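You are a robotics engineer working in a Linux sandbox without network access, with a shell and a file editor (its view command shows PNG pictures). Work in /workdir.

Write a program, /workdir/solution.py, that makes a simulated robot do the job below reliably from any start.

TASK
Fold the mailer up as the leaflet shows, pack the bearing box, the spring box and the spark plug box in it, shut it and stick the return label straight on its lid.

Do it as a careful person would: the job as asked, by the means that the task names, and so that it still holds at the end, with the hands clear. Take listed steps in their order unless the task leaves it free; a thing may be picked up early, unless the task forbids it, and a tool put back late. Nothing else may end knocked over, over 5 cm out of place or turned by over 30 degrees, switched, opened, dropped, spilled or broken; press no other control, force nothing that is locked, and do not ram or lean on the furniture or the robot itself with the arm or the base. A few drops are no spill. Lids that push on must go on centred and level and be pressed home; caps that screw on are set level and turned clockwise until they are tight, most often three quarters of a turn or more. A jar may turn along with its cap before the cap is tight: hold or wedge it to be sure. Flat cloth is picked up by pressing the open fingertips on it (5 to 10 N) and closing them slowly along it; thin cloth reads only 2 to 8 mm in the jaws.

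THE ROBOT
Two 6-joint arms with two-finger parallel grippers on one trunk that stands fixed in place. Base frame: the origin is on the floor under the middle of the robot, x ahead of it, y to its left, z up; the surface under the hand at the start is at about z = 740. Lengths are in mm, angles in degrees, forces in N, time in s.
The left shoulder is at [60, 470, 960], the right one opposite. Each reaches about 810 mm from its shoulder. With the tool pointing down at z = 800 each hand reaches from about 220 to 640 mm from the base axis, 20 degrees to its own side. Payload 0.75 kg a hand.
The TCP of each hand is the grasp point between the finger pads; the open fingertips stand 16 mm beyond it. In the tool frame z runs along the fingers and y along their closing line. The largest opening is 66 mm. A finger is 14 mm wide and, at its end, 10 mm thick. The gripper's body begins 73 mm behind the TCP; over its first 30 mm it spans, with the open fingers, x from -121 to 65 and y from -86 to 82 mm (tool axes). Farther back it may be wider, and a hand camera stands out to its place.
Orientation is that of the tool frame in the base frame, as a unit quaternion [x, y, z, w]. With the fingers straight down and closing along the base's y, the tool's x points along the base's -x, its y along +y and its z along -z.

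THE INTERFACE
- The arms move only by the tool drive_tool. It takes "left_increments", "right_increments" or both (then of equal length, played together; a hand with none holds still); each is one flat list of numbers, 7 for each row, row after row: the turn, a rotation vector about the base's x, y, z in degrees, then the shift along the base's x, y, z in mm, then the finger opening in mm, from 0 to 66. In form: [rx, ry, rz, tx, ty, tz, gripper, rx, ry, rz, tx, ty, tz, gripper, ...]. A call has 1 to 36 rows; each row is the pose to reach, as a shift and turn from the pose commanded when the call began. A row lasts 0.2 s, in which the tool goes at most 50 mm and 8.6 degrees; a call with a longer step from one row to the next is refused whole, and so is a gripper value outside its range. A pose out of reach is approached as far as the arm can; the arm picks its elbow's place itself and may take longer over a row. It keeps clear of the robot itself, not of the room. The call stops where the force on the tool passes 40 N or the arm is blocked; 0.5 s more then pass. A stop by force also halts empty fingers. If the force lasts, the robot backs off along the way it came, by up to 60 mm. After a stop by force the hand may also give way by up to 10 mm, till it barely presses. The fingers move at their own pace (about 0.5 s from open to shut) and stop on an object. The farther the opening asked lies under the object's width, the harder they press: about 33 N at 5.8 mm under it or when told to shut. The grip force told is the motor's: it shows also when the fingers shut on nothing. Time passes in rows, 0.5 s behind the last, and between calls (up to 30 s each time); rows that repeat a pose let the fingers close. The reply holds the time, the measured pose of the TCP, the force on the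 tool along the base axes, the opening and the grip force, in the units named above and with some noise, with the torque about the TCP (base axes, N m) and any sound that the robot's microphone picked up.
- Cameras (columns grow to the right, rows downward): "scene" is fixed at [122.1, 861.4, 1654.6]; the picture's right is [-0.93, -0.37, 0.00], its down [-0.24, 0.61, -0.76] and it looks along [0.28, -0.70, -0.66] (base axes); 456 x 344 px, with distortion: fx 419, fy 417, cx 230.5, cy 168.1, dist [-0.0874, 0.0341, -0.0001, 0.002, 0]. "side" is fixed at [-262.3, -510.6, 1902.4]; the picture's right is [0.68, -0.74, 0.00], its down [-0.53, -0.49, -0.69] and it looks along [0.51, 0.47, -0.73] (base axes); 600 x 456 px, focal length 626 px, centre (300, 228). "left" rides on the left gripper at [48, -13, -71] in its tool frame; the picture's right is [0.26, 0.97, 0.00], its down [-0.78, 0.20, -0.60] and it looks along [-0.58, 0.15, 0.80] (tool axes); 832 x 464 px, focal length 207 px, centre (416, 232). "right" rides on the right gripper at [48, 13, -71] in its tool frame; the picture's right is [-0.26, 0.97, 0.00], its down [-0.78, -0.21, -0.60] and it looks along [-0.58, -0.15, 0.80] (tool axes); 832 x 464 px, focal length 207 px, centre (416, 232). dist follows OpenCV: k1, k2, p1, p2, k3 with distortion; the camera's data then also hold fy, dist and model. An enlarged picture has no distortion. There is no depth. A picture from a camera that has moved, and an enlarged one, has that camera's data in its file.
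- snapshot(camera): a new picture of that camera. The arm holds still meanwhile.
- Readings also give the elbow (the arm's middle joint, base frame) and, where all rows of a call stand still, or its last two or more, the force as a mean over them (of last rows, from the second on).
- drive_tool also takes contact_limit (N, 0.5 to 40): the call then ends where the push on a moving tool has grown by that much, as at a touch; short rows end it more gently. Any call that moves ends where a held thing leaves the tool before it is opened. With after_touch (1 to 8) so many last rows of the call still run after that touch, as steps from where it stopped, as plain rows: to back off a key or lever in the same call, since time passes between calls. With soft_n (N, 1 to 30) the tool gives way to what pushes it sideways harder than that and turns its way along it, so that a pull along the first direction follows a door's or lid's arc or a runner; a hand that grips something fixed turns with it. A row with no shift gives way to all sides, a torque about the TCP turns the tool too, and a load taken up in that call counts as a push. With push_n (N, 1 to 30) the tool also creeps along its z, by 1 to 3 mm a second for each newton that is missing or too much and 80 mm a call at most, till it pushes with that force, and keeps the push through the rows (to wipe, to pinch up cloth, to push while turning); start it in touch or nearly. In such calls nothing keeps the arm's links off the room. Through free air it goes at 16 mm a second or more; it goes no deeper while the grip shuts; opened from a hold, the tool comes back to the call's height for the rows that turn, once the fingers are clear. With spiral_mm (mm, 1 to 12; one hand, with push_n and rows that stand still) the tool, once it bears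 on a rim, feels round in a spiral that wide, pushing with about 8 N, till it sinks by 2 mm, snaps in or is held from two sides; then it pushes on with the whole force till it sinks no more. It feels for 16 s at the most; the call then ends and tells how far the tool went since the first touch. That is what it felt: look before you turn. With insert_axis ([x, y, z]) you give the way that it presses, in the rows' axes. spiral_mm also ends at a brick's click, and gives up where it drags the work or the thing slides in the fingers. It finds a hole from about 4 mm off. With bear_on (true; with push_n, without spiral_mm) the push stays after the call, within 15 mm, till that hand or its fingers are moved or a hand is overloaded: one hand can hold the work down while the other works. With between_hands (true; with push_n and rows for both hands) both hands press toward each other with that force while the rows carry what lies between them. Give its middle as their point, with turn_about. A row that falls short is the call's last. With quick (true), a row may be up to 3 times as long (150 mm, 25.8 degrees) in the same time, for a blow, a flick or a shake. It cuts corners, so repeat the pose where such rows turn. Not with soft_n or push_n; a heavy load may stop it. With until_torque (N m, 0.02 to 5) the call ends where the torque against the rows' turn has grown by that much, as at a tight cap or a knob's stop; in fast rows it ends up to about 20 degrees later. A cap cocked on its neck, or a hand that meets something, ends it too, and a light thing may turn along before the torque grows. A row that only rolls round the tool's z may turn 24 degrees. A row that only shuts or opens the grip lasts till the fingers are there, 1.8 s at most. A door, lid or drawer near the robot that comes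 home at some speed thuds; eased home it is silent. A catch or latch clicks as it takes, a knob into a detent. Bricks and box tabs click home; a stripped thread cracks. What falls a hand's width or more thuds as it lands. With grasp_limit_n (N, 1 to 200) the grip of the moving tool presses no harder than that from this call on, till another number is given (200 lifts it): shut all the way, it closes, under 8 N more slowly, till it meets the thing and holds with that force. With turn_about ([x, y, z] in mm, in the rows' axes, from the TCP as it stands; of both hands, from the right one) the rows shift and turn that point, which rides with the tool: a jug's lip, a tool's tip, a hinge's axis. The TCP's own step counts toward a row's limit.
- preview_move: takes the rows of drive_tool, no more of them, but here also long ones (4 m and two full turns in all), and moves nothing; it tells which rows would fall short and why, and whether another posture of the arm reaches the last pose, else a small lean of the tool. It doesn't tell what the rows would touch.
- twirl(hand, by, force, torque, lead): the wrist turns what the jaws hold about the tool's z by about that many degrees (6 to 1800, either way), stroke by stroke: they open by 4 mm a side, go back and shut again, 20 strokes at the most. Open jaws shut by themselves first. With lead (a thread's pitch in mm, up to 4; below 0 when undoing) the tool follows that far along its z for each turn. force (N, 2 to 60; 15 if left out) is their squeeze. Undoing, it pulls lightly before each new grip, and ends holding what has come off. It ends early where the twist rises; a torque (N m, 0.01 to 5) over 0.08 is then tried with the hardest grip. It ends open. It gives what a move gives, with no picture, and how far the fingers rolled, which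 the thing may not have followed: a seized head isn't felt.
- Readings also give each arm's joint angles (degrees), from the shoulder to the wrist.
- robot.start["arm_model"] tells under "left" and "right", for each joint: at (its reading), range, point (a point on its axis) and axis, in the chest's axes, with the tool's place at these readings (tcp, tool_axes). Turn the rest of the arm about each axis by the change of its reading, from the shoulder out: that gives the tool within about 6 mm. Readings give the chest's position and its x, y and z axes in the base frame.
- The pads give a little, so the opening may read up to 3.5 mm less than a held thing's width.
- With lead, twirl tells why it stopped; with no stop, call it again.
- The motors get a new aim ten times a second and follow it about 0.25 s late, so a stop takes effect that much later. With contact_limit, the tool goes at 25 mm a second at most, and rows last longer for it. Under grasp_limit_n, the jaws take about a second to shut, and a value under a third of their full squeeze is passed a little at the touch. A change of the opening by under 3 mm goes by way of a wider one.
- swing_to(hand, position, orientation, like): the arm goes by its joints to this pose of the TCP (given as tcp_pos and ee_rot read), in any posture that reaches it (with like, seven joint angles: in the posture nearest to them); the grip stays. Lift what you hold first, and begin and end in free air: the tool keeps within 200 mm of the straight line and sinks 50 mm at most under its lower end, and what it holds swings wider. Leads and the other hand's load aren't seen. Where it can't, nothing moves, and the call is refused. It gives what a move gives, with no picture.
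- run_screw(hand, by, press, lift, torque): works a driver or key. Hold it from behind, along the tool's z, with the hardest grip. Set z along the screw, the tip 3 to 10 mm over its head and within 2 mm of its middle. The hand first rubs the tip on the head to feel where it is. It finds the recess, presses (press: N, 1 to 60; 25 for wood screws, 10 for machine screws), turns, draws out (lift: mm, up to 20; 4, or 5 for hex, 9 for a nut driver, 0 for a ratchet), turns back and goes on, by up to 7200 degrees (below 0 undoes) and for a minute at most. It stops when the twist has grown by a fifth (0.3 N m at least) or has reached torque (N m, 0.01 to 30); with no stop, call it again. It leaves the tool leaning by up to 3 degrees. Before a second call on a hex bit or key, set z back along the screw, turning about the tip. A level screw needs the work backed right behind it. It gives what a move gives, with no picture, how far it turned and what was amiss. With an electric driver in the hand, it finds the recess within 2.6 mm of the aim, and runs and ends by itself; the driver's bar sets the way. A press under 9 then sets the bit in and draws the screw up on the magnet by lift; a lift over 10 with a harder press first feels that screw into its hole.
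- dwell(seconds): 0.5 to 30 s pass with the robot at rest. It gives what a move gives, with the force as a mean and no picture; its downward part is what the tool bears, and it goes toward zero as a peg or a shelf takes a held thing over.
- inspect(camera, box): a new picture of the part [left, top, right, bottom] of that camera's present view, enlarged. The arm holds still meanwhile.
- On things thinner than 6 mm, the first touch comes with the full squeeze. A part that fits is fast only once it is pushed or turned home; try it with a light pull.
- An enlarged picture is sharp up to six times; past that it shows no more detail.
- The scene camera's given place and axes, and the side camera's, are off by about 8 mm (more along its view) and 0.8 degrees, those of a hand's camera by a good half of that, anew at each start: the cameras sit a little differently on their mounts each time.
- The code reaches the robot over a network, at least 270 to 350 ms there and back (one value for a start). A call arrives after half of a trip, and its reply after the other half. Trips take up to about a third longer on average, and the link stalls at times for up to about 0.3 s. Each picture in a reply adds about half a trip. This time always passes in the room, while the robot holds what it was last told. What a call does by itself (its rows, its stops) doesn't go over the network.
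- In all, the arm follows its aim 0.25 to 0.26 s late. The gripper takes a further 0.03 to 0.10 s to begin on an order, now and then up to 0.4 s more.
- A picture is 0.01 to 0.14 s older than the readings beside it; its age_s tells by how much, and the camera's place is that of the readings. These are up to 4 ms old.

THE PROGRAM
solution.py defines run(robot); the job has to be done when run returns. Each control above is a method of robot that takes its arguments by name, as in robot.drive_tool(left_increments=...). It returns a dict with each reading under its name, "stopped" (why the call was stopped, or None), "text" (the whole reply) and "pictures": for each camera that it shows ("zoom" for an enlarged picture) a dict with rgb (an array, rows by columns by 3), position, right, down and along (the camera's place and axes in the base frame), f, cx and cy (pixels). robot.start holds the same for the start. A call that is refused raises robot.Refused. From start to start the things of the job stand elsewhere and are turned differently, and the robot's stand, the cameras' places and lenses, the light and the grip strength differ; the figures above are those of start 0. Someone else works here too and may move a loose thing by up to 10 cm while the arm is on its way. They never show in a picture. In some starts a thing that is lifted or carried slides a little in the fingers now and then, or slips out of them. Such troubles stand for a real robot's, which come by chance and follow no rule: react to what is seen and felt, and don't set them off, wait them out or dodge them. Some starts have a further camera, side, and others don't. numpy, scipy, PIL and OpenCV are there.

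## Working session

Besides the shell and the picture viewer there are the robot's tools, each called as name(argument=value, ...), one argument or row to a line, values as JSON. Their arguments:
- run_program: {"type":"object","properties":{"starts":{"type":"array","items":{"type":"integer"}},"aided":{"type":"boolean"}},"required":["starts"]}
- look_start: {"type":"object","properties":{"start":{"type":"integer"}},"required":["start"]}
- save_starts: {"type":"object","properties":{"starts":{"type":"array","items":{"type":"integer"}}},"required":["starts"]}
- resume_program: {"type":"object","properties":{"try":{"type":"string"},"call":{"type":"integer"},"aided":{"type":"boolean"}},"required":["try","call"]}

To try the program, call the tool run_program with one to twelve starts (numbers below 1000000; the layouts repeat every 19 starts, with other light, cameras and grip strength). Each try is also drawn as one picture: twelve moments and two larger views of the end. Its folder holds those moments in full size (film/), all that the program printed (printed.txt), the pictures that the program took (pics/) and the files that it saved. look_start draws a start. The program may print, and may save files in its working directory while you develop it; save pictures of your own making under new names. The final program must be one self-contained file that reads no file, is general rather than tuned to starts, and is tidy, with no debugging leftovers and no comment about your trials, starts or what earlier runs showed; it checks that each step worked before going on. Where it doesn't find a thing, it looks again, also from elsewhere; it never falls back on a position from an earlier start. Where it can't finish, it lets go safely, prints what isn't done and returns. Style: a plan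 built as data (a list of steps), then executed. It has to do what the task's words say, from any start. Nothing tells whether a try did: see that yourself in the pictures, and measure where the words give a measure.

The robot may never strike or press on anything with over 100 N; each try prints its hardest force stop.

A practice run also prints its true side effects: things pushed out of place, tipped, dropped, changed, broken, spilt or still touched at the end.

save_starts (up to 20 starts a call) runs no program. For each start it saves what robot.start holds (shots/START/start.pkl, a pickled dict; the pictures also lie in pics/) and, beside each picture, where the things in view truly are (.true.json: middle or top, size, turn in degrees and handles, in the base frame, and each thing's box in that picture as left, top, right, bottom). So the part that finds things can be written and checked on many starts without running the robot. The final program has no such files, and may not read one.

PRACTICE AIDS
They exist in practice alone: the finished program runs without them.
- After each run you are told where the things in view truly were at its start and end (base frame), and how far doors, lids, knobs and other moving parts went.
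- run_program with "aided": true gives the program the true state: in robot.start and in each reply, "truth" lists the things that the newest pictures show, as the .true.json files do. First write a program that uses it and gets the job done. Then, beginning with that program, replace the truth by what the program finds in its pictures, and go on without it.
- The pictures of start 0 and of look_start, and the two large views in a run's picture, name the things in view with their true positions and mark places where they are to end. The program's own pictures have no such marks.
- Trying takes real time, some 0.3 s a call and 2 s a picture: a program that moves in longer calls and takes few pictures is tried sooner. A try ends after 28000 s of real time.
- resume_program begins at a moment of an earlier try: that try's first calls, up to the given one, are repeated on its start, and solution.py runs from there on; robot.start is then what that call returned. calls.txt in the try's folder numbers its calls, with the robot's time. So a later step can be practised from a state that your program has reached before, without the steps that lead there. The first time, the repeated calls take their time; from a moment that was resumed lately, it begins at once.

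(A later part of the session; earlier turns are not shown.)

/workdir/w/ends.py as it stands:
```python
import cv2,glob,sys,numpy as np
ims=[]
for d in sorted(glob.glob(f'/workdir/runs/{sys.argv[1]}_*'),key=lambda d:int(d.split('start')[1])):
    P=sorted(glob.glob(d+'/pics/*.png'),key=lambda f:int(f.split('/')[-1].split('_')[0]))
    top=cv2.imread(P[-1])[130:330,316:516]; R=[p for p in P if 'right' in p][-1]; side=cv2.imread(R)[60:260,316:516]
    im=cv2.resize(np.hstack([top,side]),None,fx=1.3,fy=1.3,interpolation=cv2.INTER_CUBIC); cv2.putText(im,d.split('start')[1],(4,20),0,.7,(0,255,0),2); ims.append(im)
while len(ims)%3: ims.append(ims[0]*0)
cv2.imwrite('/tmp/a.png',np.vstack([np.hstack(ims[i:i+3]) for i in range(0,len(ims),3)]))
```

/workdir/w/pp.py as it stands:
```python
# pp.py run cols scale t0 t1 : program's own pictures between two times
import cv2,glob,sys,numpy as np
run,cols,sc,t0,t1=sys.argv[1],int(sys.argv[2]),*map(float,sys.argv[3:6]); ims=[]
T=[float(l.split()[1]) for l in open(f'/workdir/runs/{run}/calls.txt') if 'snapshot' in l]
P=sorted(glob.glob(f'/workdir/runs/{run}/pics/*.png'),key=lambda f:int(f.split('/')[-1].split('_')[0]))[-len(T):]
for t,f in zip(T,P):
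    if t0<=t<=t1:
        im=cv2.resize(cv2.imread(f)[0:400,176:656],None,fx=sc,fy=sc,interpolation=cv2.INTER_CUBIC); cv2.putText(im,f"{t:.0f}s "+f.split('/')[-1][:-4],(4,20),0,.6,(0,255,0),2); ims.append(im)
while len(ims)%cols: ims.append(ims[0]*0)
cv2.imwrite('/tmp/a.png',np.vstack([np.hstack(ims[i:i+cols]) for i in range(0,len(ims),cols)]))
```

run_program(
  starts=[76,77,78,79,80,81,86,87,90,92,108,113],
)

```text
start 76: the program ran to its end; ended at 1904 s after 588 calls; force stops 0; side effects: none; picture: runs/076_start76/film.png
truly, at the start (base frame, mm): mailer middle [374.0, -22.0, 741.0], turned -84.0 degrees; bearing box middle [595.0, 392.0, 749.0], turned -48.0 degrees; mailer inside top [378.0, -21.0, 743.0], turned -84.0 degrees; spring box middle [424.0, 280.0, 749.0], turned 48.0 degrees; spark plug box middle [605.0, 232.0, 751.0], turned 101.0 degrees; return label middle [554.0, -312.0, 815.0], turned -120.0 degrees; mailer front wall middle [287.0, -30.0, 741.0], turned to 0.0 degrees (shut 90.0, open 0.0); mailer right front ear middle [300.0, -155.0, 741.0], turned to -0.0 degrees (shut 90.0, open 0.0); mailer right outer wall middle [388.0, -156.0, 741.0], turned to -0.0 degrees (shut 90.0, open 0.0); mailer right wall top middle [391.0, -191.0, 741.0], turned to 0.0 degrees (shut 90.0, open 0.0); mailer left front ear middle [276.0, 94.0, 741.0], turned to -0.0 degrees (shut 90.0, open 0.0); mailer back wall middle [462.0, -13.0, 741.0], turned to -0.0 degrees (shut 90.0, open 0.0); mailer right inner wall middle [394.0, -225.0, 741.0], turned to 0.0 degrees (shut 90.0, open 0.0); mailer left outer wall middle [361.0, 113.0, 741.0], turned to -0.0 degrees (shut 90.0, open 0.0); mailer right back ear middle [473.0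, -138.0, 741.0], turned to 0.0 degrees (shut 90.0, open 0.0); mailer left inner wall middle [354.0, 181.0, 741.0], turned to 0.0 degrees (shut 90.0, open 0.0)
truly, at the end (base frame, mm): mailer middle [372.0, 17.0, 741.0], turned -92.0 degrees; bearing box middle [380.0, 62.0, 752.0], turned -2.0 degrees; mailer inside top [376.0, 17.0, 743.0], turned -92.0 degrees; spring box middle [378.0, -29.0, 752.0], turned 178.0 degrees; spark plug box middle [379.0, 13.0, 754.0], turned -2.0 degrees; return label middle [372.0, -3.0, 804.0], turned -93.0 degrees; label feeder middle [591.0, -334.0, 777.0], turned -120.0 degrees; mailer left wall top middle [375.0, 118.0, 804.0], turned to 92.3 degrees (shut 90.0, open 0.0); mailer left back ear middle [406.0, 116.0, 771.0], turned to 89.5 degrees (shut 90.0, open 0.0); mailer left outer wall middle [375.0, 121.0, 773.0], turned to 89.6 degrees (shut 90.0, open 0.0); mailer right wall top middle [369.0, -83.0, 804.0], turned to 90.6 degrees (shut 90.0, open 0.0); mailer left lid wing middle [376.0, 108.0, 779.0], turned to 92.9 degrees (shut 90.0, open 0.0); mailer left inner wall middle [375.0, 114.0, 773.0], turned to 87.0 degrees (shut 90.0, open 0.0); mailer left front ear middle [343.0, 119.0, 772.0], turned to 89.5 degrees (shut 90.0, open 0.0); mailer right back ear middle [400.0, -84.0, 771.0], turned to 89.5 degrees (shut 90.0, open 0.0); mailer right outer wall middle [369.0, -86.0, 773.0], turned to 89.6 degrees (shut 90.0, open 0.0)
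truly, parts that move: mailer front wall turns from 90 (shut) to 0 (open) degrees: 0 at the start, 0 to 148.3 on the way, 89.1 at the end; mailer right front ear turns from 90 (shut) to 0 (open) degrees: -0 at the start, -27.8 to 152.4 on the way, 89.5 at the end; mailer right outer wall turns from 90 (shut) to 0 (open) degrees: -0 at the start, -0 to 90.5 on the way, 89.6 at the end; mailer right wall top turns from 90 (shut) to 0 (open) degrees: 0 at the start, -0.3 to 98.3 on the way, 90.6 at the end; mailer left front ear turns from 90 (shut) to 0 (open) degrees: -0 at the start, -27.8 to 152.8 on the way, 89.5 at the end; mailer back wall turns from 90 (shut) to 0 (open) degrees: -0 at the start, -0 to 149.1 on the way, 91.2 at the end; mailer right inner wall turns from 90 (shut) to 0 (open) degrees: 0 at the start, 0 to 99 on the way, 88.8 at the end; mailer left outer wall turns from 90 (shut) to 0 (open) degrees: -0 at the start, -0 to 90.5 on the way, 89.6 at the end
766 s, set the right front ear square again: it does not stay
800 s, set the right front ear square again: it does not stay
The mailer is folded, packed, shut and labelled.

start 77: the program ran to its end; ended at 1823 s after 583 calls; force stops 0; side effects: none; picture: runs/076_start77/film.png
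truly, at the start (base frame, mm): mailer middle [310.0, 23.0, 741.0], turned -80.0 degrees; bearing box middle [428.0, 273.0, 749.0], turned -46.0 degrees; mailer inside top [314.0, 23.0, 743.0], turned -80.0 degrees; spring box middle [554.0, 358.0, 749.0], turned 2.0 degrees; spark plug box middle [565.0, 243.0, 751.0], turned 173.0 degrees; return label middle [598.0, -316.0, 815.0], turned -78.0 degrees; mailer left back ear middle [375.0, 160.0, 741.0], turned to 0.0 degrees (shut 90.0, open 0.0); mailer left inner wall middle [276.0, 224.0, 741.0], turned to 0.0 degrees (shut 90.0, open 0.0); mailer left wall top middle [282.0, 190.0, 741.0], turned to 0.0 degrees (shut 90.0, open 0.0); mailer right front ear middle [245.0, -115.0, 741.0], turned to -0.0 degrees (shut 90.0, open 0.0); mailer left outer wall middle [288.0, 156.0, 741.0], turned to -0.0 degrees (shut 90.0, open 0.0); mailer right outer wall middle [332.0, -110.0, 741.0], turned to -0.0 degrees (shut 90.0, open 0.0); mailer right wall top middle [338.0, -145.0, 741.0], turned to 0.0 degrees (shut 90.0, open 0.0); mailer left lid wing middle [463.0, 165.0, 741.0], turned to 0.0 degrees (shut 90.0, open 0.0); mailer front wall middle [223.0, 8.0, 741.0], turned to 0.0 degrees (shut 90.0, open 0.0); mailer right inner wall middle [344.0, -179.0, 741.0], turned to 0.0 degrees (shut 90.0, open 0.0)
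truly, at the end (base frame, mm): mailer middle [364.0, 22.0, 741.0], turned -91.0 degrees; bearing box middle [366.0, 70.0, 752.0], turned -2.0 degrees; mailer inside top [368.0, 22.0, 743.0], turned -91.0 degrees; spring box middle [368.0, -23.0, 752.0], turned -1.0 degrees; spark plug box middle [369.0, 18.0, 754.0], turned -1.0 degrees; return label middle [363.0, -1.0, 804.0], turned -90.0 degrees; mailer left wall top middle [366.0, 122.0, 805.0], turned to 88.3 degrees (shut 90.0, open 0.0); label feeder middle [640.0, -307.0, 777.0], turned -78.0 degrees; mailer left back ear middle [397.0, 122.0, 771.0], turned to 89.5 degrees (shut 90.0, open 0.0); mailer left outer wall middle [366.0, 126.0, 773.0], turned to 89.6 degrees (shut 90.0, open 0.0); mailer left lid wing middle [367.0, 113.0, 779.0], turned to 93.5 degrees (shut 90.0, open 0.0); mailer left inner wall middle [366.0, 118.0, 774.0], turned to 91.1 degrees (shut 90.0, open 0.0); mailer right wall top middle [362.0, -78.0, 805.0], turned to 90.1 degrees (shut 90.0, open 0.0); mailer left front ear middle [334.0, 123.0, 772.0], turned to 89.5 degrees (shut 90.0, open 0.0); mailer right back ear middle [392.0, -79.0, 771.0], turned to 89.5 degrees (shut 90.0, open 0.0); mailer right outer wall middle [361.0, -81.0, 773.0], turned to 89.6 degrees (shut 90.0, open 0.0)
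truly, parts that move: mailer left back ear turns from 90 (shut) to 0 (open) degrees: 0 at the start, -31.3 to 153.2 on the way, 89.5 at the end; mailer left inner wall turns from 90 (shut) to 0 (open) degrees: 0 at the start, 0 to 102.1 on the way, 91.1 at the end; mailer left wall top turns from 90 (shut) to 0 (open) degrees: 0 at the start, -0.1 to 99.8 on the way, 88.3 at the end; mailer right front ear turns from 90 (shut) to 0 (open) degrees: -0 at the start, -25.2 to 152.7 on the way, 89.5 at the end; mailer left outer wall turns from 90 (shut) to 0 (open) degrees: -0 at the start, -0 to 90.5 on the way, 89.6 at the end; mailer right outer wall turns from 90 (shut) to 0 (open) degrees: -0 at the start, -0 to 90.4 on the way, 89.6 at the end; mailer right wall top turns from 90 (shut) to 0 (open) degrees: 0 at the start, -0.3 to 99.6 on the way, 90.1 at the end; mailer left lid wing turns from 90 (shut) to 0 (open) degrees: 0 at the start, 0 to 156.6 on the way, 93.5 at the end
722 s, set the right front ear square again: it does not stay
The mailer is folded, packed, shut and labelled.

start 78: the program ran to its end; ended at 1819 s after 571 calls; force stops 0; side effects: none; picture: runs/076_start78/film.png
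truly, at the start (base frame, mm): mailer middle [342.0, -66.0, 741.0], turned -107.0 degrees; bearing box middle [541.0, 364.0, 749.0], turned -149.0 degrees; mailer inside top [346.0, -67.0, 743.0], turned -107.0 degrees; spring box middle [575.0, 188.0, 749.0], turned -44.0 degrees; spark plug box middle [460.0, 235.0, 751.0], turned 104.0 degrees; return label middle [635.0, -400.0, 815.0], turned -129.0 degrees; mailer back wall middle [426.0, -91.0, 741.0], turned to -0.0 degrees (shut 90.0, open 0.0); mailer front wall middle [258.0, -41.0, 741.0], turned to 0.0 degrees (shut 90.0, open 0.0); mailer right outer wall middle [303.0, -195.0, 741.0], turned to -0.0 degrees (shut 90.0, open 0.0); mailer right back ear middle [389.0, -210.0, 741.0], turned to 0.0 degrees (shut 90.0, open 0.0); mailer right front ear middle [223.0, -161.0, 741.0], turned to -0.0 degrees (shut 90.0, open 0.0); mailer right wall top middle [293.0, -229.0, 741.0], turned to 0.0 degrees (shut 90.0, open 0.0); mailer left outer wall middle [380.0, 64.0, 741.0], turned to -0.0 degrees (shut 90.0, open 0.0); mailer left back ear middle [460.0, 29.0, 741.0], turned to 0.0 degrees (shut 90.0, open 0.0); mailer lid middle [509.0, -116.0, 741.0], turned to -0.0 degrees (shut 90.0, open 0.0); mailer left front ear middle [294.0, 79.0, 741.0], turned to -0.0 degrees (shut 90.0, open 0.0)
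truly, at the end (base frame, mm): mailer middle [366.0, 24.0, 741.0], turned -93.0 degrees; bearing box middle [369.0, 69.0, 752.0], turned -94.0 degrees; mailer inside top [370.0, 24.0, 743.0], turned -93.0 degrees; spring box middle [369.0, -21.0, 752.0], turned 175.0 degrees; spark plug box middle [372.0, 20.0, 754.0], turned -3.0 degrees; return label middle [365.0, 3.0, 804.0], turned -93.0 degrees; mailer left wall top middle [371.0, 124.0, 804.0], turned to 90.7 degrees (shut 90.0, open 0.0); mailer left back ear middle [404.0, 123.0, 772.0], turned to 89.5 degrees (shut 90.0, open 0.0); mailer left outer wall middle [372.0, 128.0, 773.0], turned to 89.6 degrees (shut 90.0, open 0.0); mailer left lid wing middle [375.0, 114.0, 779.0], turned to 94.1 degrees (shut 90.0, open 0.0); mailer left inner wall middle [371.0, 121.0, 773.0], turned to 88.7 degrees (shut 90.0, open 0.0); mailer right wall top middle [360.0, -76.0, 804.0], turned to 91.7 degrees (shut 90.0, open 0.0); mailer left front ear middle [340.0, 126.0, 771.0], turned to 89.5 degrees (shut 90.0, open 0.0); label feeder middle [669.0, -427.0, 777.0], turned -129.0 degrees; mailer right back ear middle [393.0, -77.0, 772.0], turned to 89.5 degrees (shut 90.0, open 0.0); mailer right outer wall middle [360.0, -79.0, 773.0], turned to 89.6 degrees (shut 90.0, open 0.0)
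truly, parts that move: mailer back wall turns from 90 (shut) to 0 (open) degrees: -0 at the start, -0 to 148.1 on the way, 88.6 at the end; mailer front wall turns from 90 (shut) to 0 (open) degrees: 0 at the start, 0 to 147 on the way, 90.5 at the end; mailer right outer wall turns from 90 (shut) to 0 (open) degrees: -0 at the start, -0 to 90.5 on the way, 89.6 at the end; mailer right back ear turns from 90 (shut) to 0 (open) degrees: 0 at the start, -27.8 to 150.9 on the way, 89.5 at the end; mailer right front ear turns from 90 (shut) to 0 (open) degrees: -0 at the start, -24.9 to 152.9 on the way, 89.5 at the end; mailer right wall top turns from 90 (shut) to 0 (open) degrees: 0 at the start, -0.2 to 99.6 on the way, 91.7 at the end; mailer left outer wall turns from 90 (shut) to 0 (open) degrees: -0 at the start, -0 to 90.6 on the way, 89.6 at the end; mailer left back ear turns from 90 (shut) to 0 (open) degrees: 0 at the start, -27.8 to 157.4 on the way, 89.5 at the end
The mailer is folded, packed, shut and labelled.

start 79: the program ran to its end; ended at 1918 s after 599 calls; force stops 0; side effects: none; picture: runs/076_start79/film.png
truly, at the start (base frame, mm): mailer middle [281.0, 66.0, 741.0], turned -81.0 degrees; bearing box middle [438.0, 456.0, 749.0], turned -156.0 degrees; mailer inside top [285.0, 66.0, 743.0], turned -81.0 degrees; spring box middle [596.0, 275.0, 749.0], turned 117.0 degrees; spark plug box middle [418.0, 329.0, 751.0], turned -141.0 degrees; return label middle [402.0, -305.0, 815.0], turned -61.0 degrees; mailer right outer wall middle [302.0, -68.0, 741.0], turned to -0.0 degrees (shut 90.0, open 0.0); mailer right front ear middle [214.0, -71.0, 741.0], turned to -0.0 degrees (shut 90.0, open 0.0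); mailer right wall top middle [307.0, -102.0, 741.0], turned to 0.0 degrees (shut 90.0, open 0.0); mailer right back ear middle [386.0, -44.0, 741.0], turned to 0.0 degrees (shut 90.0, open 0.0); mailer front wall middle [194.0, 52.0, 741.0], turned to -0.0 degrees (shut 90.0, open 0.0); mailer back wall middle [368.0, 79.0, 741.0], turned to -0.0 degrees (shut 90.0, open 0.0); mailer right inner wall middle [312.0, -136.0, 741.0], turned to 0.0 degrees (shut 90.0, open 0.0); mailer right lid wing middle [471.0, -21.0, 741.0], turned to 0.0 degrees (shut 90.0, open 0.0); mailer lid middle [453.0, 93.0, 741.0], turned to -0.0 degrees (shut 90.0, open 0.0); mailer left outer wall middle [260.0, 199.0, 741.0], turned to -0.0 degrees (shut 90.0, open 0.0)
truly, at the end (base frame, mm): mailer middle [370.0, 67.0, 741.0], turned -92.0 degrees; bearing box middle [373.0, 113.0, 752.0], turned 178.0 degrees; mailer inside top [374.0, 67.0, 743.0], turned -92.0 degrees; spark plug box middle [374.0, 60.0, 754.0], turned 178.0 degrees; return label middle [368.0, 45.0, 804.0], turned -92.0 degrees; label feeder middle [440.0, -285.0, 777.0], turned -61.0 degrees; mailer left wall top middle [373.0, 167.0, 804.0], turned to 90.7 degrees (shut 90.0, open 0.0); mailer left back ear middle [404.0, 166.0, 771.0], turned to 89.5 degrees (shut 90.0, open 0.0); mailer left outer wall middle [373.0, 171.0, 773.0], turned to 89.6 degrees (shut 90.0, open 0.0); mailer left lid wing middle [373.0, 158.0, 779.0], turned to 92.5 degrees (shut 90.0, open 0.0); mailer left inner wall middle [373.0, 164.0, 773.0], turned to 88.7 degrees (shut 90.0, open 0.0); mailer lid middle [370.0, 67.0, 802.0], turned to 91.2 degrees (shut 90.0, open 0.0); mailer back wall middle [425.0, 65.0, 773.0],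 turned to 91.2 degrees (shut 90.0, open 0.0); mailer right wall top middle [366.0, -33.0, 805.0], turned to 88.1 degrees (shut 90.0, open 0.0); mailer tuck flap middle [316.0, 69.0, 772.0], turned to 88.4 degrees (shut 90.0, open 0.0); mailer front wall middle [313.0, 69.0, 773.0], turned to 89.1 degrees (shut 90.0, open 0.0)
truly, parts that move: mailer right outer wall turns from 90 (shut) to 0 (open) degrees: -0 at the start, -0 to 90.4 on the way, 89.6 at the end; mailer right front ear turns from 90 (shut) to 0 (open) degrees: -0 at the start, -25.6 to 151 on the way, 89.5 at the end; mailer right wall top turns from 90 (shut) to 0 (open) degrees: 0 at the start, -0.3 to 99.9 on the way, 88.1 at the end; mailer right back ear turns from 90 (shut) to 0 (open) degrees: 0 at the start, -19 to 148.5 on the way, 89.5 at the end; mailer front wall turns from 90 (shut) to 0 (open) degrees: -0 at the start, -0 to 147.2 on the way, 89.1 at the end; mailer back wall turns from 90 (shut) to 0 (open) degrees: -0 at the start, -0 to 150.6 on the way, 91.2 at the end; mailer right inner wall turns from 90 (shut) to 0 (open) degrees: 0 at the start, 0 to 99.8 on the way, 91.2 at the end; mailer right lid wing turns from 90 (shut) to 0 (open) degrees: 0 at the start, 0 to 156.2 on the way, 93.3 at the end
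389 s, lift the front edge: it does not stay
The mailer is folded, packed, shut and labelled.

start 80: the program ran to its end; ended at 1783 s after 563 calls; force stops 0; side effects: none; picture: runs/076_start80/film.png
truly, at the start (base frame, mm): mailer middle [346.0, 52.0, 741.0], turned -113.0 degrees; bearing box middle [511.0, 381.0, 749.0], turned 169.0 degrees; mailer inside top [349.0, 50.0, 743.0], turned -113.0 degrees; spring box middle [602.0, 274.0, 749.0], turned -28.0 degrees; spark plug box middle [310.0, 335.0, 751.0], turned -79.0 degrees; return label middle [436.0, -357.0, 815.0], turned -66.0 degrees; mailer right outer wall middle [293.0, -73.0, 741.0], turned to -0.0 degrees (shut 90.0, open 0.0); mailer right wall top middle [279.0, -105.0, 741.0], turned to 0.0 degrees (shut 90.0, open 0.0); mailer right front ear middle [217.0, -29.0, 741.0], turned to -0.0 degrees (shut 90.0, open 0.0); mailer right inner wall middle [266.0, -136.0, 741.0], turned to 0.0 degrees (shut 90.0, open 0.0); mailer right back ear middle [377.0, -97.0, 741.0], turned to 0.0 degrees (shut 90.0, open 0.0); mailer front wall middle [265.0, 86.0, 741.0], turned to 0.0 degrees (shut 90.0, open 0.0); mailer back wall middle [427.0, 17.0, 741.0], turned to -0.0 degrees (shut 90.0, open 0.0); mailer left front ear middle [315.0, 200.0, 741.0], turned to -0.0 degrees (shut 90.0, open 0.0); mailer right lid wing middle [461.0, -123.0, 741.0], turned to 0.0 degrees (shut 90.0, open 0.0); mailer left wall top middle [412.0, 208.0, 741.0], turned to 0.0 degrees (shut 90.0, open 0.0)
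truly, at the end (base frame, mm): mailer middle [367.0, 31.0, 741.0], turned -91.0 degrees; bearing box middle [375.0, 79.0, 752.0], turned -92.0 degrees; mailer inside top [371.0, 31.0, 743.0], turned -91.0 degrees; spring box middle [373.0, -14.0, 752.0], turned -1.0 degrees; spark plug box middle [374.0, 27.0, 754.0], turned 0.0 degrees; return label middle [366.0, 9.0, 804.0], turned -91.0 degrees; label feeder middle [475.0, -339.0, 777.0], turned -66.0 degrees; mailer left wall top middle [369.0, 131.0, 804.0], turned to 90.7 degrees (shut 90.0, open 0.0); mailer left back ear middle [400.0, 131.0, 772.0], turned to 89.5 degrees (shut 90.0, open 0.0); mailer left outer wall middle [369.0, 135.0, 773.0], turned to 89.6 degrees (shut 90.0, open 0.0); mailer left inner wall middle [369.0, 127.0, 773.0], turned to 88.7 degrees (shut 90.0, open 0.0); mailer left front ear middle [338.0, 132.0, 771.0], turned to 89.5 degrees (shut 90.0, open 0.0); mailer right wall top middle [366.0, -69.0, 804.0], turned to 90.8 degrees (shut 90.0, open 0.0); mailer right back ear middle [397.0, -70.0, 772.0], turned to 89.5 degrees (shut 90.0, open 0.0); mailer right outer wall middle [366.0, -73.0, 773.0], turned to 89.6 degrees (shut 90.0, open 0.0); mailer right inner wall middle [366.0, -65.0, 773.0], turned to 88.6 degrees (shut 90.0, open 0.0)
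truly, parts that move: mailer right outer wall turns from 90 (shut) to 0 (open) degrees: -0 at the start, -0 to 90.4 on the way, 89.6 at the end; mailer right wall top turns from 90 (shut) to 0 (open) degrees: 0 at the start, -0.2 to 99.7 on the way, 90.8 at the end; mailer right front ear turns from 90 (shut) to 0 (open) degrees: -0 at the start, -25.2 to 152.7 on the way, 89.5 at the end; mailer right inner wall turns from 90 (shut) to 0 (open) degrees: 0 at the start, 0 to 99.6 on the way, 88.6 at the end; mailer right back ear turns from 90 (shut) to 0 (open) degrees: 0 at the start, -30.7 to 152.2 on the way, 89.5 at the end; mailer front wall turns from 90 (shut) to 0 (open) degrees: 0 at the start, 0 to 147.1 on the way, 90.6 at the end; mailer back wall turns from 90 (shut) to 0 (open) degrees: -0 at the start, -0 to 148.8 on the way, 89.9 at the end; mailer left front ear turns from 90 (shut) to 0 (open) degrees: -0 at the start, -25.2 to 152.2 on the way, 89.5 at the end
The mailer is folded, packed, shut and labelled.

start 81: the program ran to its end; ended at 1904 s after 595 calls; force stops 0; side effects: none; picture: runs/076_start81/film.png
truly, at the start (base frame, mm): mailer middle [465.0, 20.0, 741.0], turned 106.0 degrees; bearing box middle [551.0, 372.0, 749.0], turned -24.0 degrees; mailer inside top [461.0, 19.0, 743.0], turned 106.0 degrees; spring box middle [332.0, 302.0, 749.0], turned 6.0 degrees; spark plug box middle [670.0, 286.0, 751.0], turned -102.0 degrees; return label middle [440.0, -383.0, 815.0], turned -73.0 degrees; mailer lid middle [297.0, -27.0, 741.0], turned to -0.0 degrees (shut 90.0, open 0.0); mailer tuck flap middle [217.0, -50.0, 741.0], turned to -0.0 degrees (shut 90.0, open 0.0); mailer left lid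 wing middle [328.0, -138.0, 741.0], turned to 0.0 degrees (shut 90.0, open 0.0); mailer back wall middle [380.0, -4.0, 741.0], turned to -0.0 degrees (shut 90.0, open 0.0); mailer left back ear middle [415.0, -124.0, 741.0], turned to 0.0 degrees (shut 90.0, open 0.0); mailer right lid wing middle [265.0, 84.0, 741.0], turned to 0.0 degrees (shut 90.0, open 0.0); mailer right back ear middle [348.0, 117.0, 741.0], turned to 0.0 degrees (shut 90.0, open 0.0); mailer left outer wall middle [501.0, -110.0, 741.0], turned to -0.0 degrees (shut 90.0, open 0.0); mailer left wall top middle [511.0, -144.0, 741.0], turned to 0.0 degrees (shut 90.0, open 0.0); mailer right inner wall middle [410.0, 216.0, 741.0], turned to 0.0 degrees (shut 90.0, open 0.0)
truly, at the end (base frame, mm): mailer middle [369.0, 16.0, 741.0], turned -94.0 degrees; bearing box middle [379.0, 60.0, 752.0], turned -96.0 degrees; mailer inside top [373.0, 16.0, 743.0], turned -94.0 degrees; spring box middle [373.0, -30.0, 752.0], turned 174.0 degrees; spark plug box middle [373.0, 12.0, 754.0], turned -6.0 degrees; return label middle [365.0, -4.0, 804.0], turned -94.0 degrees; label feeder middle [481.0, -371.0, 777.0], turned -73.0 degrees; mailer left wall top middle [377.0, 116.0, 804.0], turned to 90.8 degrees (shut 90.0, open 0.0); mailer left back ear middle [408.0, 114.0, 772.0], turned to 89.5 degrees (shut 90.0, open 0.0); mailer left outer wall middle [377.0, 119.0, 773.0], turned to 89.6 degrees (shut 90.0, open 0.0); mailer left lid wing middle [378.0, 106.0, 779.0], turned to 94.3 degrees (shut 90.0, open 0.0); mailer left inner wall middle [376.0, 112.0, 773.0], turned to 88.6 degrees (shut 90.0, open 0.0); mailer right wall top middle [361.0, -84.0, 804.0], turned to 90.9 degrees (shut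 90.0, open 0.0); mailer left front ear middle [346.0, 118.0, 771.0], turned to 89.5 degrees (shut 90.0, open 0.0); mailer right back ear middle [393.0, -86.0, 772.0], turned to 89.5 degrees (shut 90.0, open 0.0); mailer right outer wall middle [361.0, -87.0, 773.0], turned to 89.6 degrees (shut 90.0, open 0.0)
truly, parts that move: mailer lid turns from 90 (shut) to 0 (open) degrees: -0 at the start, -4 to 93.7 on the way, 92.5 at the end; mailer tuck flap turns from 90 (shut) to 0 (open) degrees: -0 at the start, -0.1 to 113.2 on the way, 86.9 at the end; mailer left lid wing turns from 90 (shut) to 0 (open) degrees: 0 at the start, 0 to 157.7 on the way, 94.3 at the end; mailer back wall turns from 90 (shut) to 0 (open) degrees: -0 at the start, -0.1 to 148.7 on the way, 89.9 at the end; mailer left back ear turns from 90 (shut) to 0 (open) degrees: 0 at the start, -30.3 to 155.4 on the way, 89.5 at the end; mailer right lid wing turns from 90 (shut) to 0 (open) degrees: 0 at the start, -0.1 to 163.1 on the way, 97.5 at the end; mailer right back ear turns from 90 (shut) to 0 (open) degrees: 0 at the start, -30.3 to 150.1 on the way, 89.5 at the end; mailer left outer wall turns from 90 (shut) to 0 (open) degrees: -0 at the start, -0 to 90.5 on the way, 89.6 at the end
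The mailer is folded, packed, shut and labelled.

start 86: the program ran to its end; ended at 2029 s after 636 calls; force stops 2, the hardest at 40 N; side effects: none; picture: runs/076_start86/film.png
truly, at the start (base frame, mm): mailer middle [357.0, -96.0, 741.0], turned -59.0 degrees; bearing box middle [501.0, 156.0, 749.0], turned 104.0 degrees; mailer inside top [360.0, -94.0, 743.0], turned -59.0 degrees; spring box middle [437.0, 379.0, 749.0], turned 136.0 degrees; spark plug box middle [444.0, 259.0, 751.0], turned 20.0 degrees; return label middle [602.0, -296.0, 815.0], turned -93.0 degrees; mailer front wall middle [282.0, -142.0, 741.0], turned to 0.0 degrees (shut 90.0, open 0.0); mailer back wall middle [432.0, -51.0, 741.0], turned to -0.0 degrees (shut 90.0, open 0.0); mailer left outer wall middle [287.0, 19.0, 741.0], turned to -0.0 degrees (shut 90.0, open 0.0); mailer left front ear middle [218.0, -34.0, 741.0], turned to -0.0 degrees (shut 90.0, open 0.0); mailer right outer wall middle [427.0, -212.0, 741.0], turned to -0.0 degrees (shut 90.0, open 0.0); mailer right front ear middle [347.0, -248.0, 741.0], turned to -0.0 degrees (shut 90.0, open 0.0); mailer left back ear middle [366.0, 56.0, 741.0], turned to 0.0 degrees (shut 90.0, open 0.0); mailer left wall top middle [269.0, 49.0, 741.0], turned to 0.0 degrees (shut 90.0, open 0.0); mailer right back ear middle [496.0, -158.0, 741.0], turned to 0.0 degrees (shut 90.0, open 0.0); mailer right wall top middle [445.0, -241.0, 741.0], turned to 0.0 degrees (shut 90.0, open 0.0)
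truly, at the end (base frame, mm): mailer middle [357.0, -38.0, 741.0], turned -89.0 degrees; bearing box middle [382.0, 3.0, 752.0], turned -178.0 degrees; mailer inside top [361.0, -38.0, 743.0], turned -89.0 degrees; spring box middle [373.0, -85.0, 752.0], turned -179.0 degrees; return label middle [357.0, -58.0, 804.0], turned -91.0 degrees; mailer right wall top middle [359.0, -138.0, 804.0], turned to 91.0 degrees (shut 90.0, open 0.0); mailer right back ear middle [390.0, -137.0, 771.0], turned to 89.5 degrees (shut 90.0, open 0.0); label feeder middle [645.0, -299.0, 777.0], turned -93.0 degrees; mailer right outer wall middle [359.0, -141.0, 773.0], turned to 89.6 degrees (shut 90.0, open 0.0); mailer right lid wing middle [359.0, -128.0, 779.0], turned to 94.0 degrees (shut 90.0, open 0.0); mailer right inner wall middle [359.0, -134.0, 773.0], turned to 88.4 degrees (shut 90.0, open 0.0); mailer right front ear middle [327.0, -139.0, 772.0], turned to 89.5 degrees (shut 90.0, open 0.0); mailer left wall top middle [355.0, 62.0, 804.0], turned to 91.2 degrees (shut 90.0, open 0.0); mailer left back ear middle [386.0, 63.0, 771.0], turned to 89.5 degrees (shut 90.0, open 0.0); mailer lid middle [357.0, -38.0, 802.0], turned to 91.2 degrees (shut 90.0, open 0.0); mailer left outer wall middle [355.0, 66.0, 773.0], turned to 89.6 degrees (shut 90.0, open 0.0)
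truly, parts that move: mailer front wall turns from 90 (shut) to 0 (open) degrees: 0 at the start, 0 to 147.5 on the way, 88.9 at the end; mailer back wall turns from 90 (shut) to 0 (open) degrees: -0 at the start, -0 to 149.3 on the way, 91.2 at the end; mailer left outer wall turns from 90 (shut) to 0 (open) degrees: -0 at the start, -0 to 90.5 on the way, 89.6 at the end; mailer left front ear turns from 90 (shut) to 0 (open) degrees: -0 at the start, -26.4 to 152 on the way, 89.5 at the end; mailer right outer wall turns from 90 (shut) to 0 (open) degrees: -0 at the start, -0 to 90.4 on the way, 89.6 at the end; mailer right front ear turns from 90 (shut) to 0 (open) degrees: -0 at the start, -26.4 to 152.8 on the way, 89.5 at the end; mailer left back ear turns from 90 (shut) to 0 (open) degrees: 0 at the start, -32.8 to 154.2 on the way, 89.5 at the end; mailer left wall top turns from 90 (shut) to 0 (open) degrees: 0 at the start, -0.1 to 99.6 on the way, 91.2 at the end
183 s, lay the blank square: stopped in row 15 (right hand): the force on the tool passed its limit at 40 N (the readings are from after the stop); the commanded pose is now the measured one
207 s, lay the blank square: stopped in row 14 (right hand): the force on the tool passed its limit at 40 N (the readings are from after the stop); the commanded pose is now the measured one
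1252 s, roll the right side over and lock it: it does not stay
The mailer is folded, packed, shut and labelled.

start 87: the program ran to its end; ended at 1958 s after 622 calls; force stops 0; side effects: none; picture: runs/076_start87/film.png
truly, at the start (base frame, mm): mailer middle [246.0, -76.0, 741.0], turned -119.0 degrees; bearing box middle [331.0, 279.0, 749.0], turned 108.0 degrees; mailer inside top [249.0, -78.0, 743.0], turned -119.0 degrees; spring box middle [352.0, 372.0, 749.0], turned -70.0 degrees; spark plug box middle [444.0, 228.0, 751.0], turned 161.0 degrees; return label middle [454.0, -435.0, 815.0], turned -50.0 degrees; mailer back wall middle [323.0, -119.0, 741.0], turned to -0.0 degrees (shut 90.0, open 0.0); mailer lid middle [398.0, -161.0, 741.0], turned to -0.0 degrees (shut 90.0, open 0.0); mailer left back ear middle [383.0, -9.0, 741.0], turned to 0.0 degrees (shut 90.0, open 0.0); mailer left inner wall middle [346.0, 102.0, 741.0], turned to 0.0 degrees (shut 90.0, open 0.0); mailer left lid wing middle [455.0, -61.0, 741.0], turned to 0.0 degrees (shut 90.0, open 0.0); mailer left wall top middle [329.0, 73.0, 741.0], turned to 0.0 degrees (shut 90.0, open 0.0); mailer left outer wall middle [312.0, 42.0, 741.0], turned to -0.0 degrees (shut 90.0, open 0.0); mailer right back ear middle [260.0, -227.0, 741.0], turned to 0.0 degrees (shut 90.0, open 0.0); mailer right lid wing middle [342.0, -262.0, 741.0], turned to 0.0 degrees (shut 90.0, open 0.0); mailer tuck flap middle [470.0, -201.0, 741.0], turned to -0.0 degrees (shut 90.0, open 0.0)
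truly, at the end (base frame, mm): mailer middle [369.0, 21.0, 741.0], turned -90.0 degrees; bearing box middle [371.0, 66.0, 752.0], turned -3.0 degrees; mailer inside top [373.0, 21.0, 743.0], turned -90.0 degrees; spring box middle [372.0, -25.0, 752.0], turned -1.0 degrees; spark plug box middle [373.0, 16.0, 754.0], turned 180.0 degrees; return label middle [368.0, -1.0, 804.0], turned -91.0 degrees; label feeder middle [487.0, -407.0, 777.0], turned -50.0 degrees; mailer left wall top middle [369.0, 122.0, 804.0], turned to 90.4 degrees (shut 90.0, open 0.0); mailer left back ear middle [400.0, 121.0, 771.0], turned to 89.5 degrees (shut 90.0, open 0.0); mailer left outer wall middle [369.0, 125.0, 773.0], turned to 89.6 degrees (shut 90.0, open 0.0); mailer left inner wall middle [369.0, 118.0, 773.0], turned to 88.9 degrees (shut 90.0, open 0.0); mailer right wall top middle [368.0, -79.0, 805.0], turned to 89.4 degrees (shut 90.0, open 0.0); mailer left front ear middle [337.0, 122.0, 772.0], turned to 89.5 degrees (shut 90.0, open 0.0); mailer right back ear middle [399.0, -79.0, 771.0], turned to 89.5 degrees (shut 90.0, open 0.0); mailer right outer wall middle [368.0, -82.0, 773.0], turned to 89.6 degrees (shut 90.0, open 0.0); mailer right lid wing middle [369.0, -70.0, 779.0], turned to 92.5 degrees (shut 90.0, open 0.0)
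truly, parts that move: mailer back wall turns from 90 (shut) to 0 (open) degrees: -0 at the start, -0 to 152.7 on the way, 91.2 at the end; mailer lid turns from 90 (shut) to 0 (open) degrees: -0 at the start, -2.6 to 91.2 on the way, 91.2 at the end; mailer left back ear turns from 90 (shut) to 0 (open) degrees: 0 at the start, -46.3 to 153.6 on the way, 89.5 at the end; mailer left inner wall turns from 90 (shut) to 0 (open) degrees: 0 at the start, 0 to 100 on the way, 88.9 at the end; mailer left lid wing turns from 90 (shut) to 0 (open) degrees: 0 at the start, 0 to 155.1 on the way, 92.7 at the end; mailer left wall top turns from 90 (shut) to 0 (open) degrees: 0 at the start, -0.2 to 98.5 on the way, 90.4 at the end; mailer left outer wall turns from 90 (shut) to 0 (open) degrees: -0 at the start, -0 to 90.5 on the way, 89.6 at the end; mailer right back ear turns from 90 (shut) to 0 (open) degrees: 0 at the start, -22.9 to 153.6 on the way, 89.5 at the end
553 s, fold the back wall up: it does not stay
The mailer is folded, packed, shut and labelled.

start 90: the program ran to its end; ended at 1884 s after 614 calls; force stops 0; side effects: none; picture: runs/076_start90/film.png
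truly, at the start (base frame, mm): mailer middle [368.0, 41.0, 741.0], turned -100.0 degrees; bearing box middle [742.0, 273.0, 749.0], turned -8.0 degrees; mailer inside top [372.0, 40.0, 743.0], turned -100.0 degrees; spring box middle [505.0, 355.0, 749.0], turned -138.0 degrees; spark plug box middle [387.0, 374.0, 751.0], turned 79.0 degrees; return label middle [590.0, -357.0, 815.0], turned -81.0 degrees; mailer left wall top middle [399.0, 208.0, 741.0], turned to 0.0 degrees (shut 90.0, open 0.0); mailer left outer wall middle [393.0, 174.0, 741.0], turned to -0.0 degrees (shut 90.0, open 0.0); mailer left front ear middle [306.0, 180.0, 741.0], turned to -0.0 degrees (shut 90.0, open 0.0); mailer left inner wall middle [405.0, 242.0, 741.0], turned to 0.0 degrees (shut 90.0, open 0.0); mailer left back ear middle [476.0, 149.0, 741.0], turned to 0.0 degrees (shut 90.0, open 0.0); mailer front wall middle [282.0, 57.0, 741.0], turned to -0.0 degrees (shut 90.0, open 0.0); mailer back wall middle [455.0, 25.0, 741.0], turned to -0.0 degrees (shut 90.0, open 0.0); mailer left lid wing middle [561.0, 123.0, 741.0], turned to 0.0 degrees (shut 90.0, open 0.0); mailer right front ear middle [261.0, -66.0, 741.0], turned to -0.0 degrees (shut 90.0, open 0.0); mailer right outer wall middle [344.0, -92.0, 741.0], turned to -0.0 degrees (shut 90.0, open 0.0)
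truly, at the end (base frame, mm): mailer middle [361.0, 23.0, 741.0], turned -92.0 degrees; bearing box middle [369.0, 67.0, 752.0], turned -3.0 degrees; mailer inside top [365.0, 23.0, 743.0], turned -92.0 degrees; spring box middle [365.0, -23.0, 752.0], turned -2.0 degrees; spark plug box middle [367.0, 17.0, 754.0], turned -2.0 degrees; return label middle [359.0, 1.0, 804.0], turned -93.0 degrees; mailer left wall top middle [365.0, 123.0, 805.0], turned to 90.2 degrees (shut 90.0, open 0.0); label feeder middle [632.0, -350.0, 777.0], turned -81.0 degrees; mailer left back ear middle [396.0, 122.0, 772.0], turned to 89.5 degrees (shut 90.0, open 0.0); mailer left outer wall middle [365.0, 127.0, 773.0], turned to 89.6 degrees (shut 90.0, open 0.0); mailer left lid wing middle [367.0, 114.0, 779.0], turned to 93.4 degrees (shut 90.0, open 0.0); mailer left inner wall middle [365.0, 119.0, 774.0], turned to 89.2 degrees (shut 90.0, open 0.0); mailer right wall top middle [356.0, -77.0, 804.0], turned to 90.4 degrees (shut 90.0, open 0.0); mailer left front ear middle [334.0, 124.0, 771.0], turned to 89.5 degrees (shut 90.0, open 0.0); mailer right back ear middle [388.0, -78.0, 772.0], turned to 89.5 degrees (shut 90.0, open 0.0); mailer right outer wall middle [356.0, -80.0, 773.0], turned to 89.6 degrees (shut 90.0, open 0.0)
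truly, parts that move: mailer left wall top turns from 90 (shut) to 0 (open) degrees: 0 at the start, -0.2 to 99.2 on the way, 90.2 at the end; mailer left outer wall turns from 90 (shut) to 0 (open) degrees: -0 at the start, -0 to 90.5 on the way, 89.6 at the end; mailer left front ear turns from 90 (shut) to 0 (open) degrees: -0 at the start, -20.2 to 152.5 on the way, 89.5 at the end; mailer left inner wall turns from 90 (shut) to 0 (open) degrees: 0 at the start, 0 to 106.7 on the way, 89.2 at the end; mailer left back ear turns from 90 (shut) to 0 (open) degrees: 0 at the start, -31.2 to 155.5 on the way, 89.5 at the end; mailer front wall turns from 90 (shut) to 0 (open) degrees: -0 at the start, -0 to 145.3 on the way, 90.4 at the end; mailer back wall turns from 90 (shut) to 0 (open) degrees: -0 at the start, -0 to 148.9 on the way, 90.1 at the end; mailer left lid wing turns from 90 (shut) to 0 (open) degrees: 0 at the start, 0 to 156.3 on the way, 93.4 at the end
433 s, lift the front edge: it does not stay
The mailer is folded, packed, shut and labelled.

start 92: the program ran to its end; ended at 1841 s after 578 calls; force stops 0; side effects: none; picture: runs/076_start92/film.png
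truly, at the start (base frame, mm): mailer middle [350.0, -137.0, 741.0], turned -94.0 degrees; bearing box middle [463.0, 213.0, 749.0], turned 100.0 degrees; mailer inside top [354.0, -137.0, 743.0], turned -94.0 degrees; spring box middle [658.0, 266.0, 749.0], turned 122.0 degrees; spark plug box middle [309.0, 340.0, 751.0], turned -133.0 degrees; return label middle [480.0, -356.0, 815.0], turned -91.0 degrees; mailer back wall middle [438.0, -143.0, 741.0], turned to -0.0 degrees (shut 90.0, open 0.0); mailer right back ear middle [428.0, -267.0, 741.0], turned to 0.0 degrees (shut 90.0, open 0.0); mailer right outer wall middle [341.0, -272.0, 741.0], turned to -0.0 degrees (shut 90.0, open 0.0); mailer front wall middle [262.0, -131.0, 741.0], turned to 0.0 degrees (shut 90.0, open 0.0); mailer lid middle [524.0, -148.0, 741.0], turned to -0.0 degrees (shut 90.0, open 0.0); mailer right wall top middle [339.0, -306.0, 741.0], turned to 0.0 degrees (shut 90.0, open 0.0); mailer right front ear middle [255.0, -256.0, 741.0], turned to -0.0 degrees (shut 90.0, open 0.0); mailer left inner wall middle [363.0, 67.0, 741.0], turned to 0.0 degrees (shut 90.0, open 0.0); mailer right lid wing middle [517.0, -263.0, 741.0], turned to 0.0 degrees (shut 90.0, open 0.0); mailer left back ear middle [444.0, -18.0, 741.0], turned to 0.0 degrees (shut 90.0, open 0.0)
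truly, at the end (base frame, mm): mailer middle [375.0, 21.0, 741.0], turned -92.0 degrees; bearing box middle [381.0, 64.0, 752.0], turned 178.0 degrees; mailer inside top [379.0, 21.0, 743.0], turned -92.0 degrees; spring box middle [377.0, -25.0, 752.0], turned 177.0 degrees; return label middle [373.0, 0.0, 804.0], turned -92.0 degrees; label feeder middle [523.0, -357.0, 777.0], turned -91.0 degrees; mailer left wall top middle [378.0, 121.0, 804.0], turned to 91.3 degrees (shut 90.0, open 0.0); mailer left back ear middle [412.0, 120.0, 773.0], turned to 89.5 degrees (shut 90.0, open 0.0); mailer left outer wall middle [378.0, 124.0, 773.0], turned to 89.6 degrees (shut 90.0, open 0.0); mailer left lid wing middle [384.0, 111.0, 779.0], turned to 95.1 degrees (shut 90.0, open 0.0); mailer left inner wall middle [378.0, 117.0, 773.0], turned to 88.1 degrees (shut 90.0, open 0.0); mailer right wall top middle [372.0, -79.0, 805.0], turned to 88.7 degrees (shut 90.0, open 0.0); mailer left front ear middle [347.0, 122.0, 772.0], turned to 89.5 degrees (shut 90.0, open 0.0); mailer right back ear middle [406.0, -80.0, 773.0], turned to 89.5 degrees (shut 90.0, open 0.0); mailer right outer wall middle [372.0, -83.0, 773.0], turned to 89.5 degrees (shut 90.0, open 0.0); mailer right lid wing middle [379.0, -68.0, 779.0], turned to 98.7 degrees (shut 90.0, open 0.0)
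truly, parts that move: mailer back wall turns from 90 (shut) to 0 (open) degrees: -0 at the start, -0 to 148.3 on the way, 86.7 at the end; mailer right back ear turns from 90 (shut) to 0 (open) degrees: 0 at the start, -28.4 to 151.3 on the way, 89.5 at the end; mailer right outer wall turns from 90 (shut) to 0 (open) degrees: -0 at the start, -0 to 90.4 on the way, 89.5 at the end; mailer front wall turns from 90 (shut) to 0 (open) degrees: 0 at the start, 0 to 147.4 on the way, 90.2 at the end; mailer lid turns from 90 (shut) to 0 (open) degrees: -0 at the start, -4.2 to 96.7 on the way, 95.7 at the end; mailer right wall top turns from 90 (shut) to 0 (open) degrees: 0 at the start, -0.3 to 99.5 on the way, 88.7 at the end; mailer right front ear turns from 90 (shut) to 0 (open) degrees: -0 at the start, -26.1 to 152.1 on the way, 89.5 at the end; mailer left inner wall turns from 90 (shut) to 0 (open) degrees: 0 at the start, -0.7 to 100.4 on the way, 88.1 at the end
The mailer is folded, packed, shut and labelled.

start 108: the program ran to its end; ended at 1897 s after 599 calls; force stops 0; side effects: none; picture: runs/076_start108/film.png
truly, at the start (base frame, mm): mailer middle [329.0, 16.0, 741.0], turned -89.0 degrees; bearing box middle [504.0, 439.0, 749.0], turned 165.0 degrees; mailer inside top [333.0, 16.0, 743.0], turned -89.0 degrees; spring box middle [468.0, 248.0, 749.0], turned -161.0 degrees; spark plug box middle [594.0, 366.0, 751.0], turned -113.0 degrees; return label middle [452.0, -255.0, 815.0], turned -103.0 degrees; mailer right outer wall middle [332.0, -119.0, 741.0], turned to -0.0 degrees (shut 90.0, open 0.0); mailer back wall middle [417.0, 18.0, 741.0], turned to -0.0 degrees (shut 90.0, open 0.0); mailer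 right back ear middle [418.0, -107.0, 741.0], turned to 0.0 degrees (shut 90.0, open 0.0); mailer right wall top middle [333.0, -154.0, 741.0], turned to 0.0 degrees (shut 90.0, open 0.0); mailer front wall middle [241.0, 14.0, 741.0], turned to 0.0 degrees (shut 90.0, open 0.0); mailer right front ear middle [245.0, -111.0, 741.0], turned to -0.0 degrees (shut 90.0, open 0.0); mailer right inner wall middle [334.0, -188.0, 741.0], turned to 0.0 degrees (shut 90.0, open 0.0); mailer lid middle [503.0, 20.0, 741.0], turned to -0.0 degrees (shut 90.0, open 0.0); mailer right lid wing middle [506.0, -95.0, 741.0], turned to 0.0 degrees (shut 90.0, open 0.0); mailer left outer wall middle [325.0, 151.0, 741.0], turned to -0.0 degrees (shut 90.0, open 0.0)
truly, at the end (base frame, mm): mailer middle [368.0, 74.0, 741.0], turned -91.0 degrees; bearing box middle [372.0, 122.0, 752.0], turned 89.0 degrees; mailer inside top [372.0, 74.0, 743.0], turned -91.0 degrees; spring box middle [369.0, 28.0, 752.0], turned 179.0 degrees; spark plug box middle [372.0, 69.0, 754.0], turned 179.0 degrees; return label middle [368.0, 53.0, 804.0], turned -92.0 degrees; label feeder middle [494.0, -265.0, 777.0], turned -104.0 degrees; mailer left wall top middle [370.0, 174.0, 805.0], turned to 89.6 degrees (shut 90.0, open 0.0); mailer left back ear middle [401.0, 173.0, 771.0], turned to 89.5 degrees (shut 90.0, open 0.0); mailer left outer wall middle [370.0, 177.0, 773.0], turned to 89.6 degrees (shut 90.0, open 0.0); mailer left lid wing middle [371.0, 165.0, 779.0], turned to 92.2 degrees (shut 90.0, open 0.0); mailer left inner wall middle [370.0, 170.0, 774.0], turned to 89.8 degrees (shut 90.0, open 0.0); mailer left front ear middle [338.0, 175.0, 772.0], turned to 89.5 degrees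 (shut 90.0, open 0.0); mailer lid middle [368.0, 74.0, 802.0], turned to 91.2 degrees (shut 90.0, open 0.0); mailer back wall middle [423.0, 72.0, 773.0], turned to 91.2 degrees (shut 90.0, open 0.0); mailer right wall top middle [365.0, -26.0, 804.0], turned to 91.6 degrees (shut 90.0, open 0.0)
truly, parts that move: mailer right outer wall turns from 90 (shut) to 0 (open) degrees: -0 at the start, -0 to 90.5 on the way, 89.6 at the end; mailer back wall turns from 90 (shut) to 0 (open) degrees: -0 at the start, -0 to 149.3 on the way, 91.2 at the end; mailer right back ear turns from 90 (shut) to 0 (open) degrees: 0 at the start, -32.7 to 154.7 on the way, 89.5 at the end; mailer right wall top turns from 90 (shut) to 0 (open) degrees: 0 at the start, -0.2 to 99.8 on the way, 91.6 at the end; mailer front wall turns from 90 (shut) to 0 (open) degrees: 0 at the start, 0 to 145.6 on the way, 89.1 at the end; mailer right front ear turns from 90 (shut) to 0 (open) degrees: -0 at the start, -20.9 to 152.6 on the way, 89.5 at the end; mailer right inner wall turns from 90 (shut) to 0 (open) degrees: 0 at the start, 0 to 99.9 on the way, 87.7 at the end; mailer lid turns from 90 (shut) to 0 (open) degrees: -0 at the start, -3.4 to 91.2 on the way, 91.2 at the end
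1283 s, pack the spring box: stopped in row 5 (left hand): the held thing left the tool; the commanded pose is now the measured one
The mailer is folded, packed, shut and labelled.

start 113: the program ran to its end; ended at 1844 s after 601 calls; force stops 0; side effects: none; picture: runs/076_start113/film.png
truly, at the start (base frame, mm): mailer middle [283.0, -32.0, 741.0], turned -73.0 degrees; bearing box middle [305.0, 370.0, 749.0], turned -114.0 degrees; mailer inside top [287.0, -31.0, 743.0], turned -73.0 degrees; spring box middle [391.0, 259.0, 749.0], turned -121.0 degrees; spark plug box middle [497.0, 241.0, 751.0], turned 178.0 degrees; return label middle [314.0, -453.0, 815.0], turned -83.0 degrees; mailer left back ear middle [330.0, 113.0, 741.0], turned to 0.0 degrees (shut 90.0, open 0.0); mailer left lid wing middle [417.0, 130.0, 741.0], turned to 0.0 degrees (shut 90.0, open 0.0); mailer left inner wall middle [224.0, 163.0, 741.0], turned to 0.0 degrees (shut 90.0, open 0.0); mailer left wall top middle [234.0, 131.0, 741.0], turned to 0.0 degrees (shut 90.0, open 0.0); mailer front wall middle [200.0, -58.0, 741.0], turned to 0.0 degrees (shut 90.0, open 0.0); mailer back wall middle [368.0, -6.0, 741.0], turned to -0.0 degrees (shut 90.0, open 0.0); mailer left outer wall middle [244.0, 97.0, 741.0], turned to -0.0 degrees (shut 90.0, open 0.0); mailer right outer wall middle [323.0, -161.0, 741.0], turned to -0.0 degrees (shut 90.0, open 0.0); mailer right front ear middle [237.0, -177.0, 741.0], turned to -0.0 degrees (shut 90.0, open 0.0); mailer right back ear middle [403.0, -126.0, 741.0], turned to 0.0 degrees (shut 90.0, open 0.0)
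truly, at the end (base frame, mm): mailer middle [369.0, 23.0, 741.0], turned -95.0 degrees; bearing box middle [378.0, 67.0, 752.0], turned -4.0 degrees; mailer inside top [373.0, 22.0, 743.0], turned -95.0 degrees; spring box middle [371.0, -25.0, 752.0], turned -5.0 degrees; spark plug box middle [375.0, 17.0, 754.0], turned -5.0 degrees; return label middle [369.0, 2.0, 804.0], turned -95.0 degrees; label feeder middle [357.0, -448.0, 777.0], turned -83.0 degrees; mailer left wall top middle [377.0, 123.0, 804.0], turned to 90.9 degrees (shut 90.0, open 0.0); mailer left outer wall middle [377.0, 126.0, 773.0], turned to 89.6 degrees (shut 90.0, open 0.0); mailer left back ear middle [407.0, 120.0, 771.0], turned to 89.5 degrees (shut 90.0, open 0.0); mailer left lid wing middle [377.0, 113.0, 779.0], turned to 94.0 degrees (shut 90.0, open 0.0); mailer left inner wall middle [376.0, 119.0, 773.0], turned to 88.4 degrees (shut 90.0, open 0.0); mailer right wall top middle [361.0, -77.0, 804.0], turned to 91.0 degrees (shut 90.0, open 0.0); mailer right back ear middle [391.0, -80.0, 771.0], turned to 89.5 degrees (shut 90.0, open 0.0); mailer right outer wall middle [360.0, -81.0, 773.0], turned to 89.6 degrees (shut 90.0, open 0.0); mailer right inner wall middle [361.0, -73.0, 773.0], turned to 88.4 degrees (shut 90.0, open 0.0)
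truly, parts that move: mailer left back ear turns from 90 (shut) to 0 (open) degrees: 0 at the start, -31.7 to 153.2 on the way, 89.5 at the end; mailer left lid wing turns from 90 (shut) to 0 (open) degrees: 0 at the start, 0 to 157.3 on the way, 94 at the end; mailer left inner wall turns from 90 (shut) to 0 (open) degrees: 0 at the start, 0 to 99.6 on the way, 88.4 at the end; mailer left wall top turns from 90 (shut) to 0 (open) degrees: 0 at the start, -0.1 to 99.7 on the way, 90.9 at the end; mailer front wall turns from 90 (shut) to 0 (open) degrees: 0 at the start, 0 to 145.8 on the way, 89 at the end; mailer back wall turns from 90 (shut) to 0 (open) degrees: -0 at the start, -0 to 149 on the way, 91.2 at the end; mailer left outer wall turns from 90 (shut) to 0 (open) degrees: -0 at the start, -0 to 90.5 on the way, 89.6 at the end; mailer right outer wall turns from 90 (shut) to 0 (open) degrees: -0 at the start, -0 to 90.4 on the way, 89.6 at the end
The mailer is folded, packed, shut and labelled.
```

```bash
cd /workdir
python3 w/ends.py 076; cp /tmp/a.png /tmp/b.png; python3 w/pp.py 076_start86 7 0.47 1560 2030
```

```text
(no output)
```

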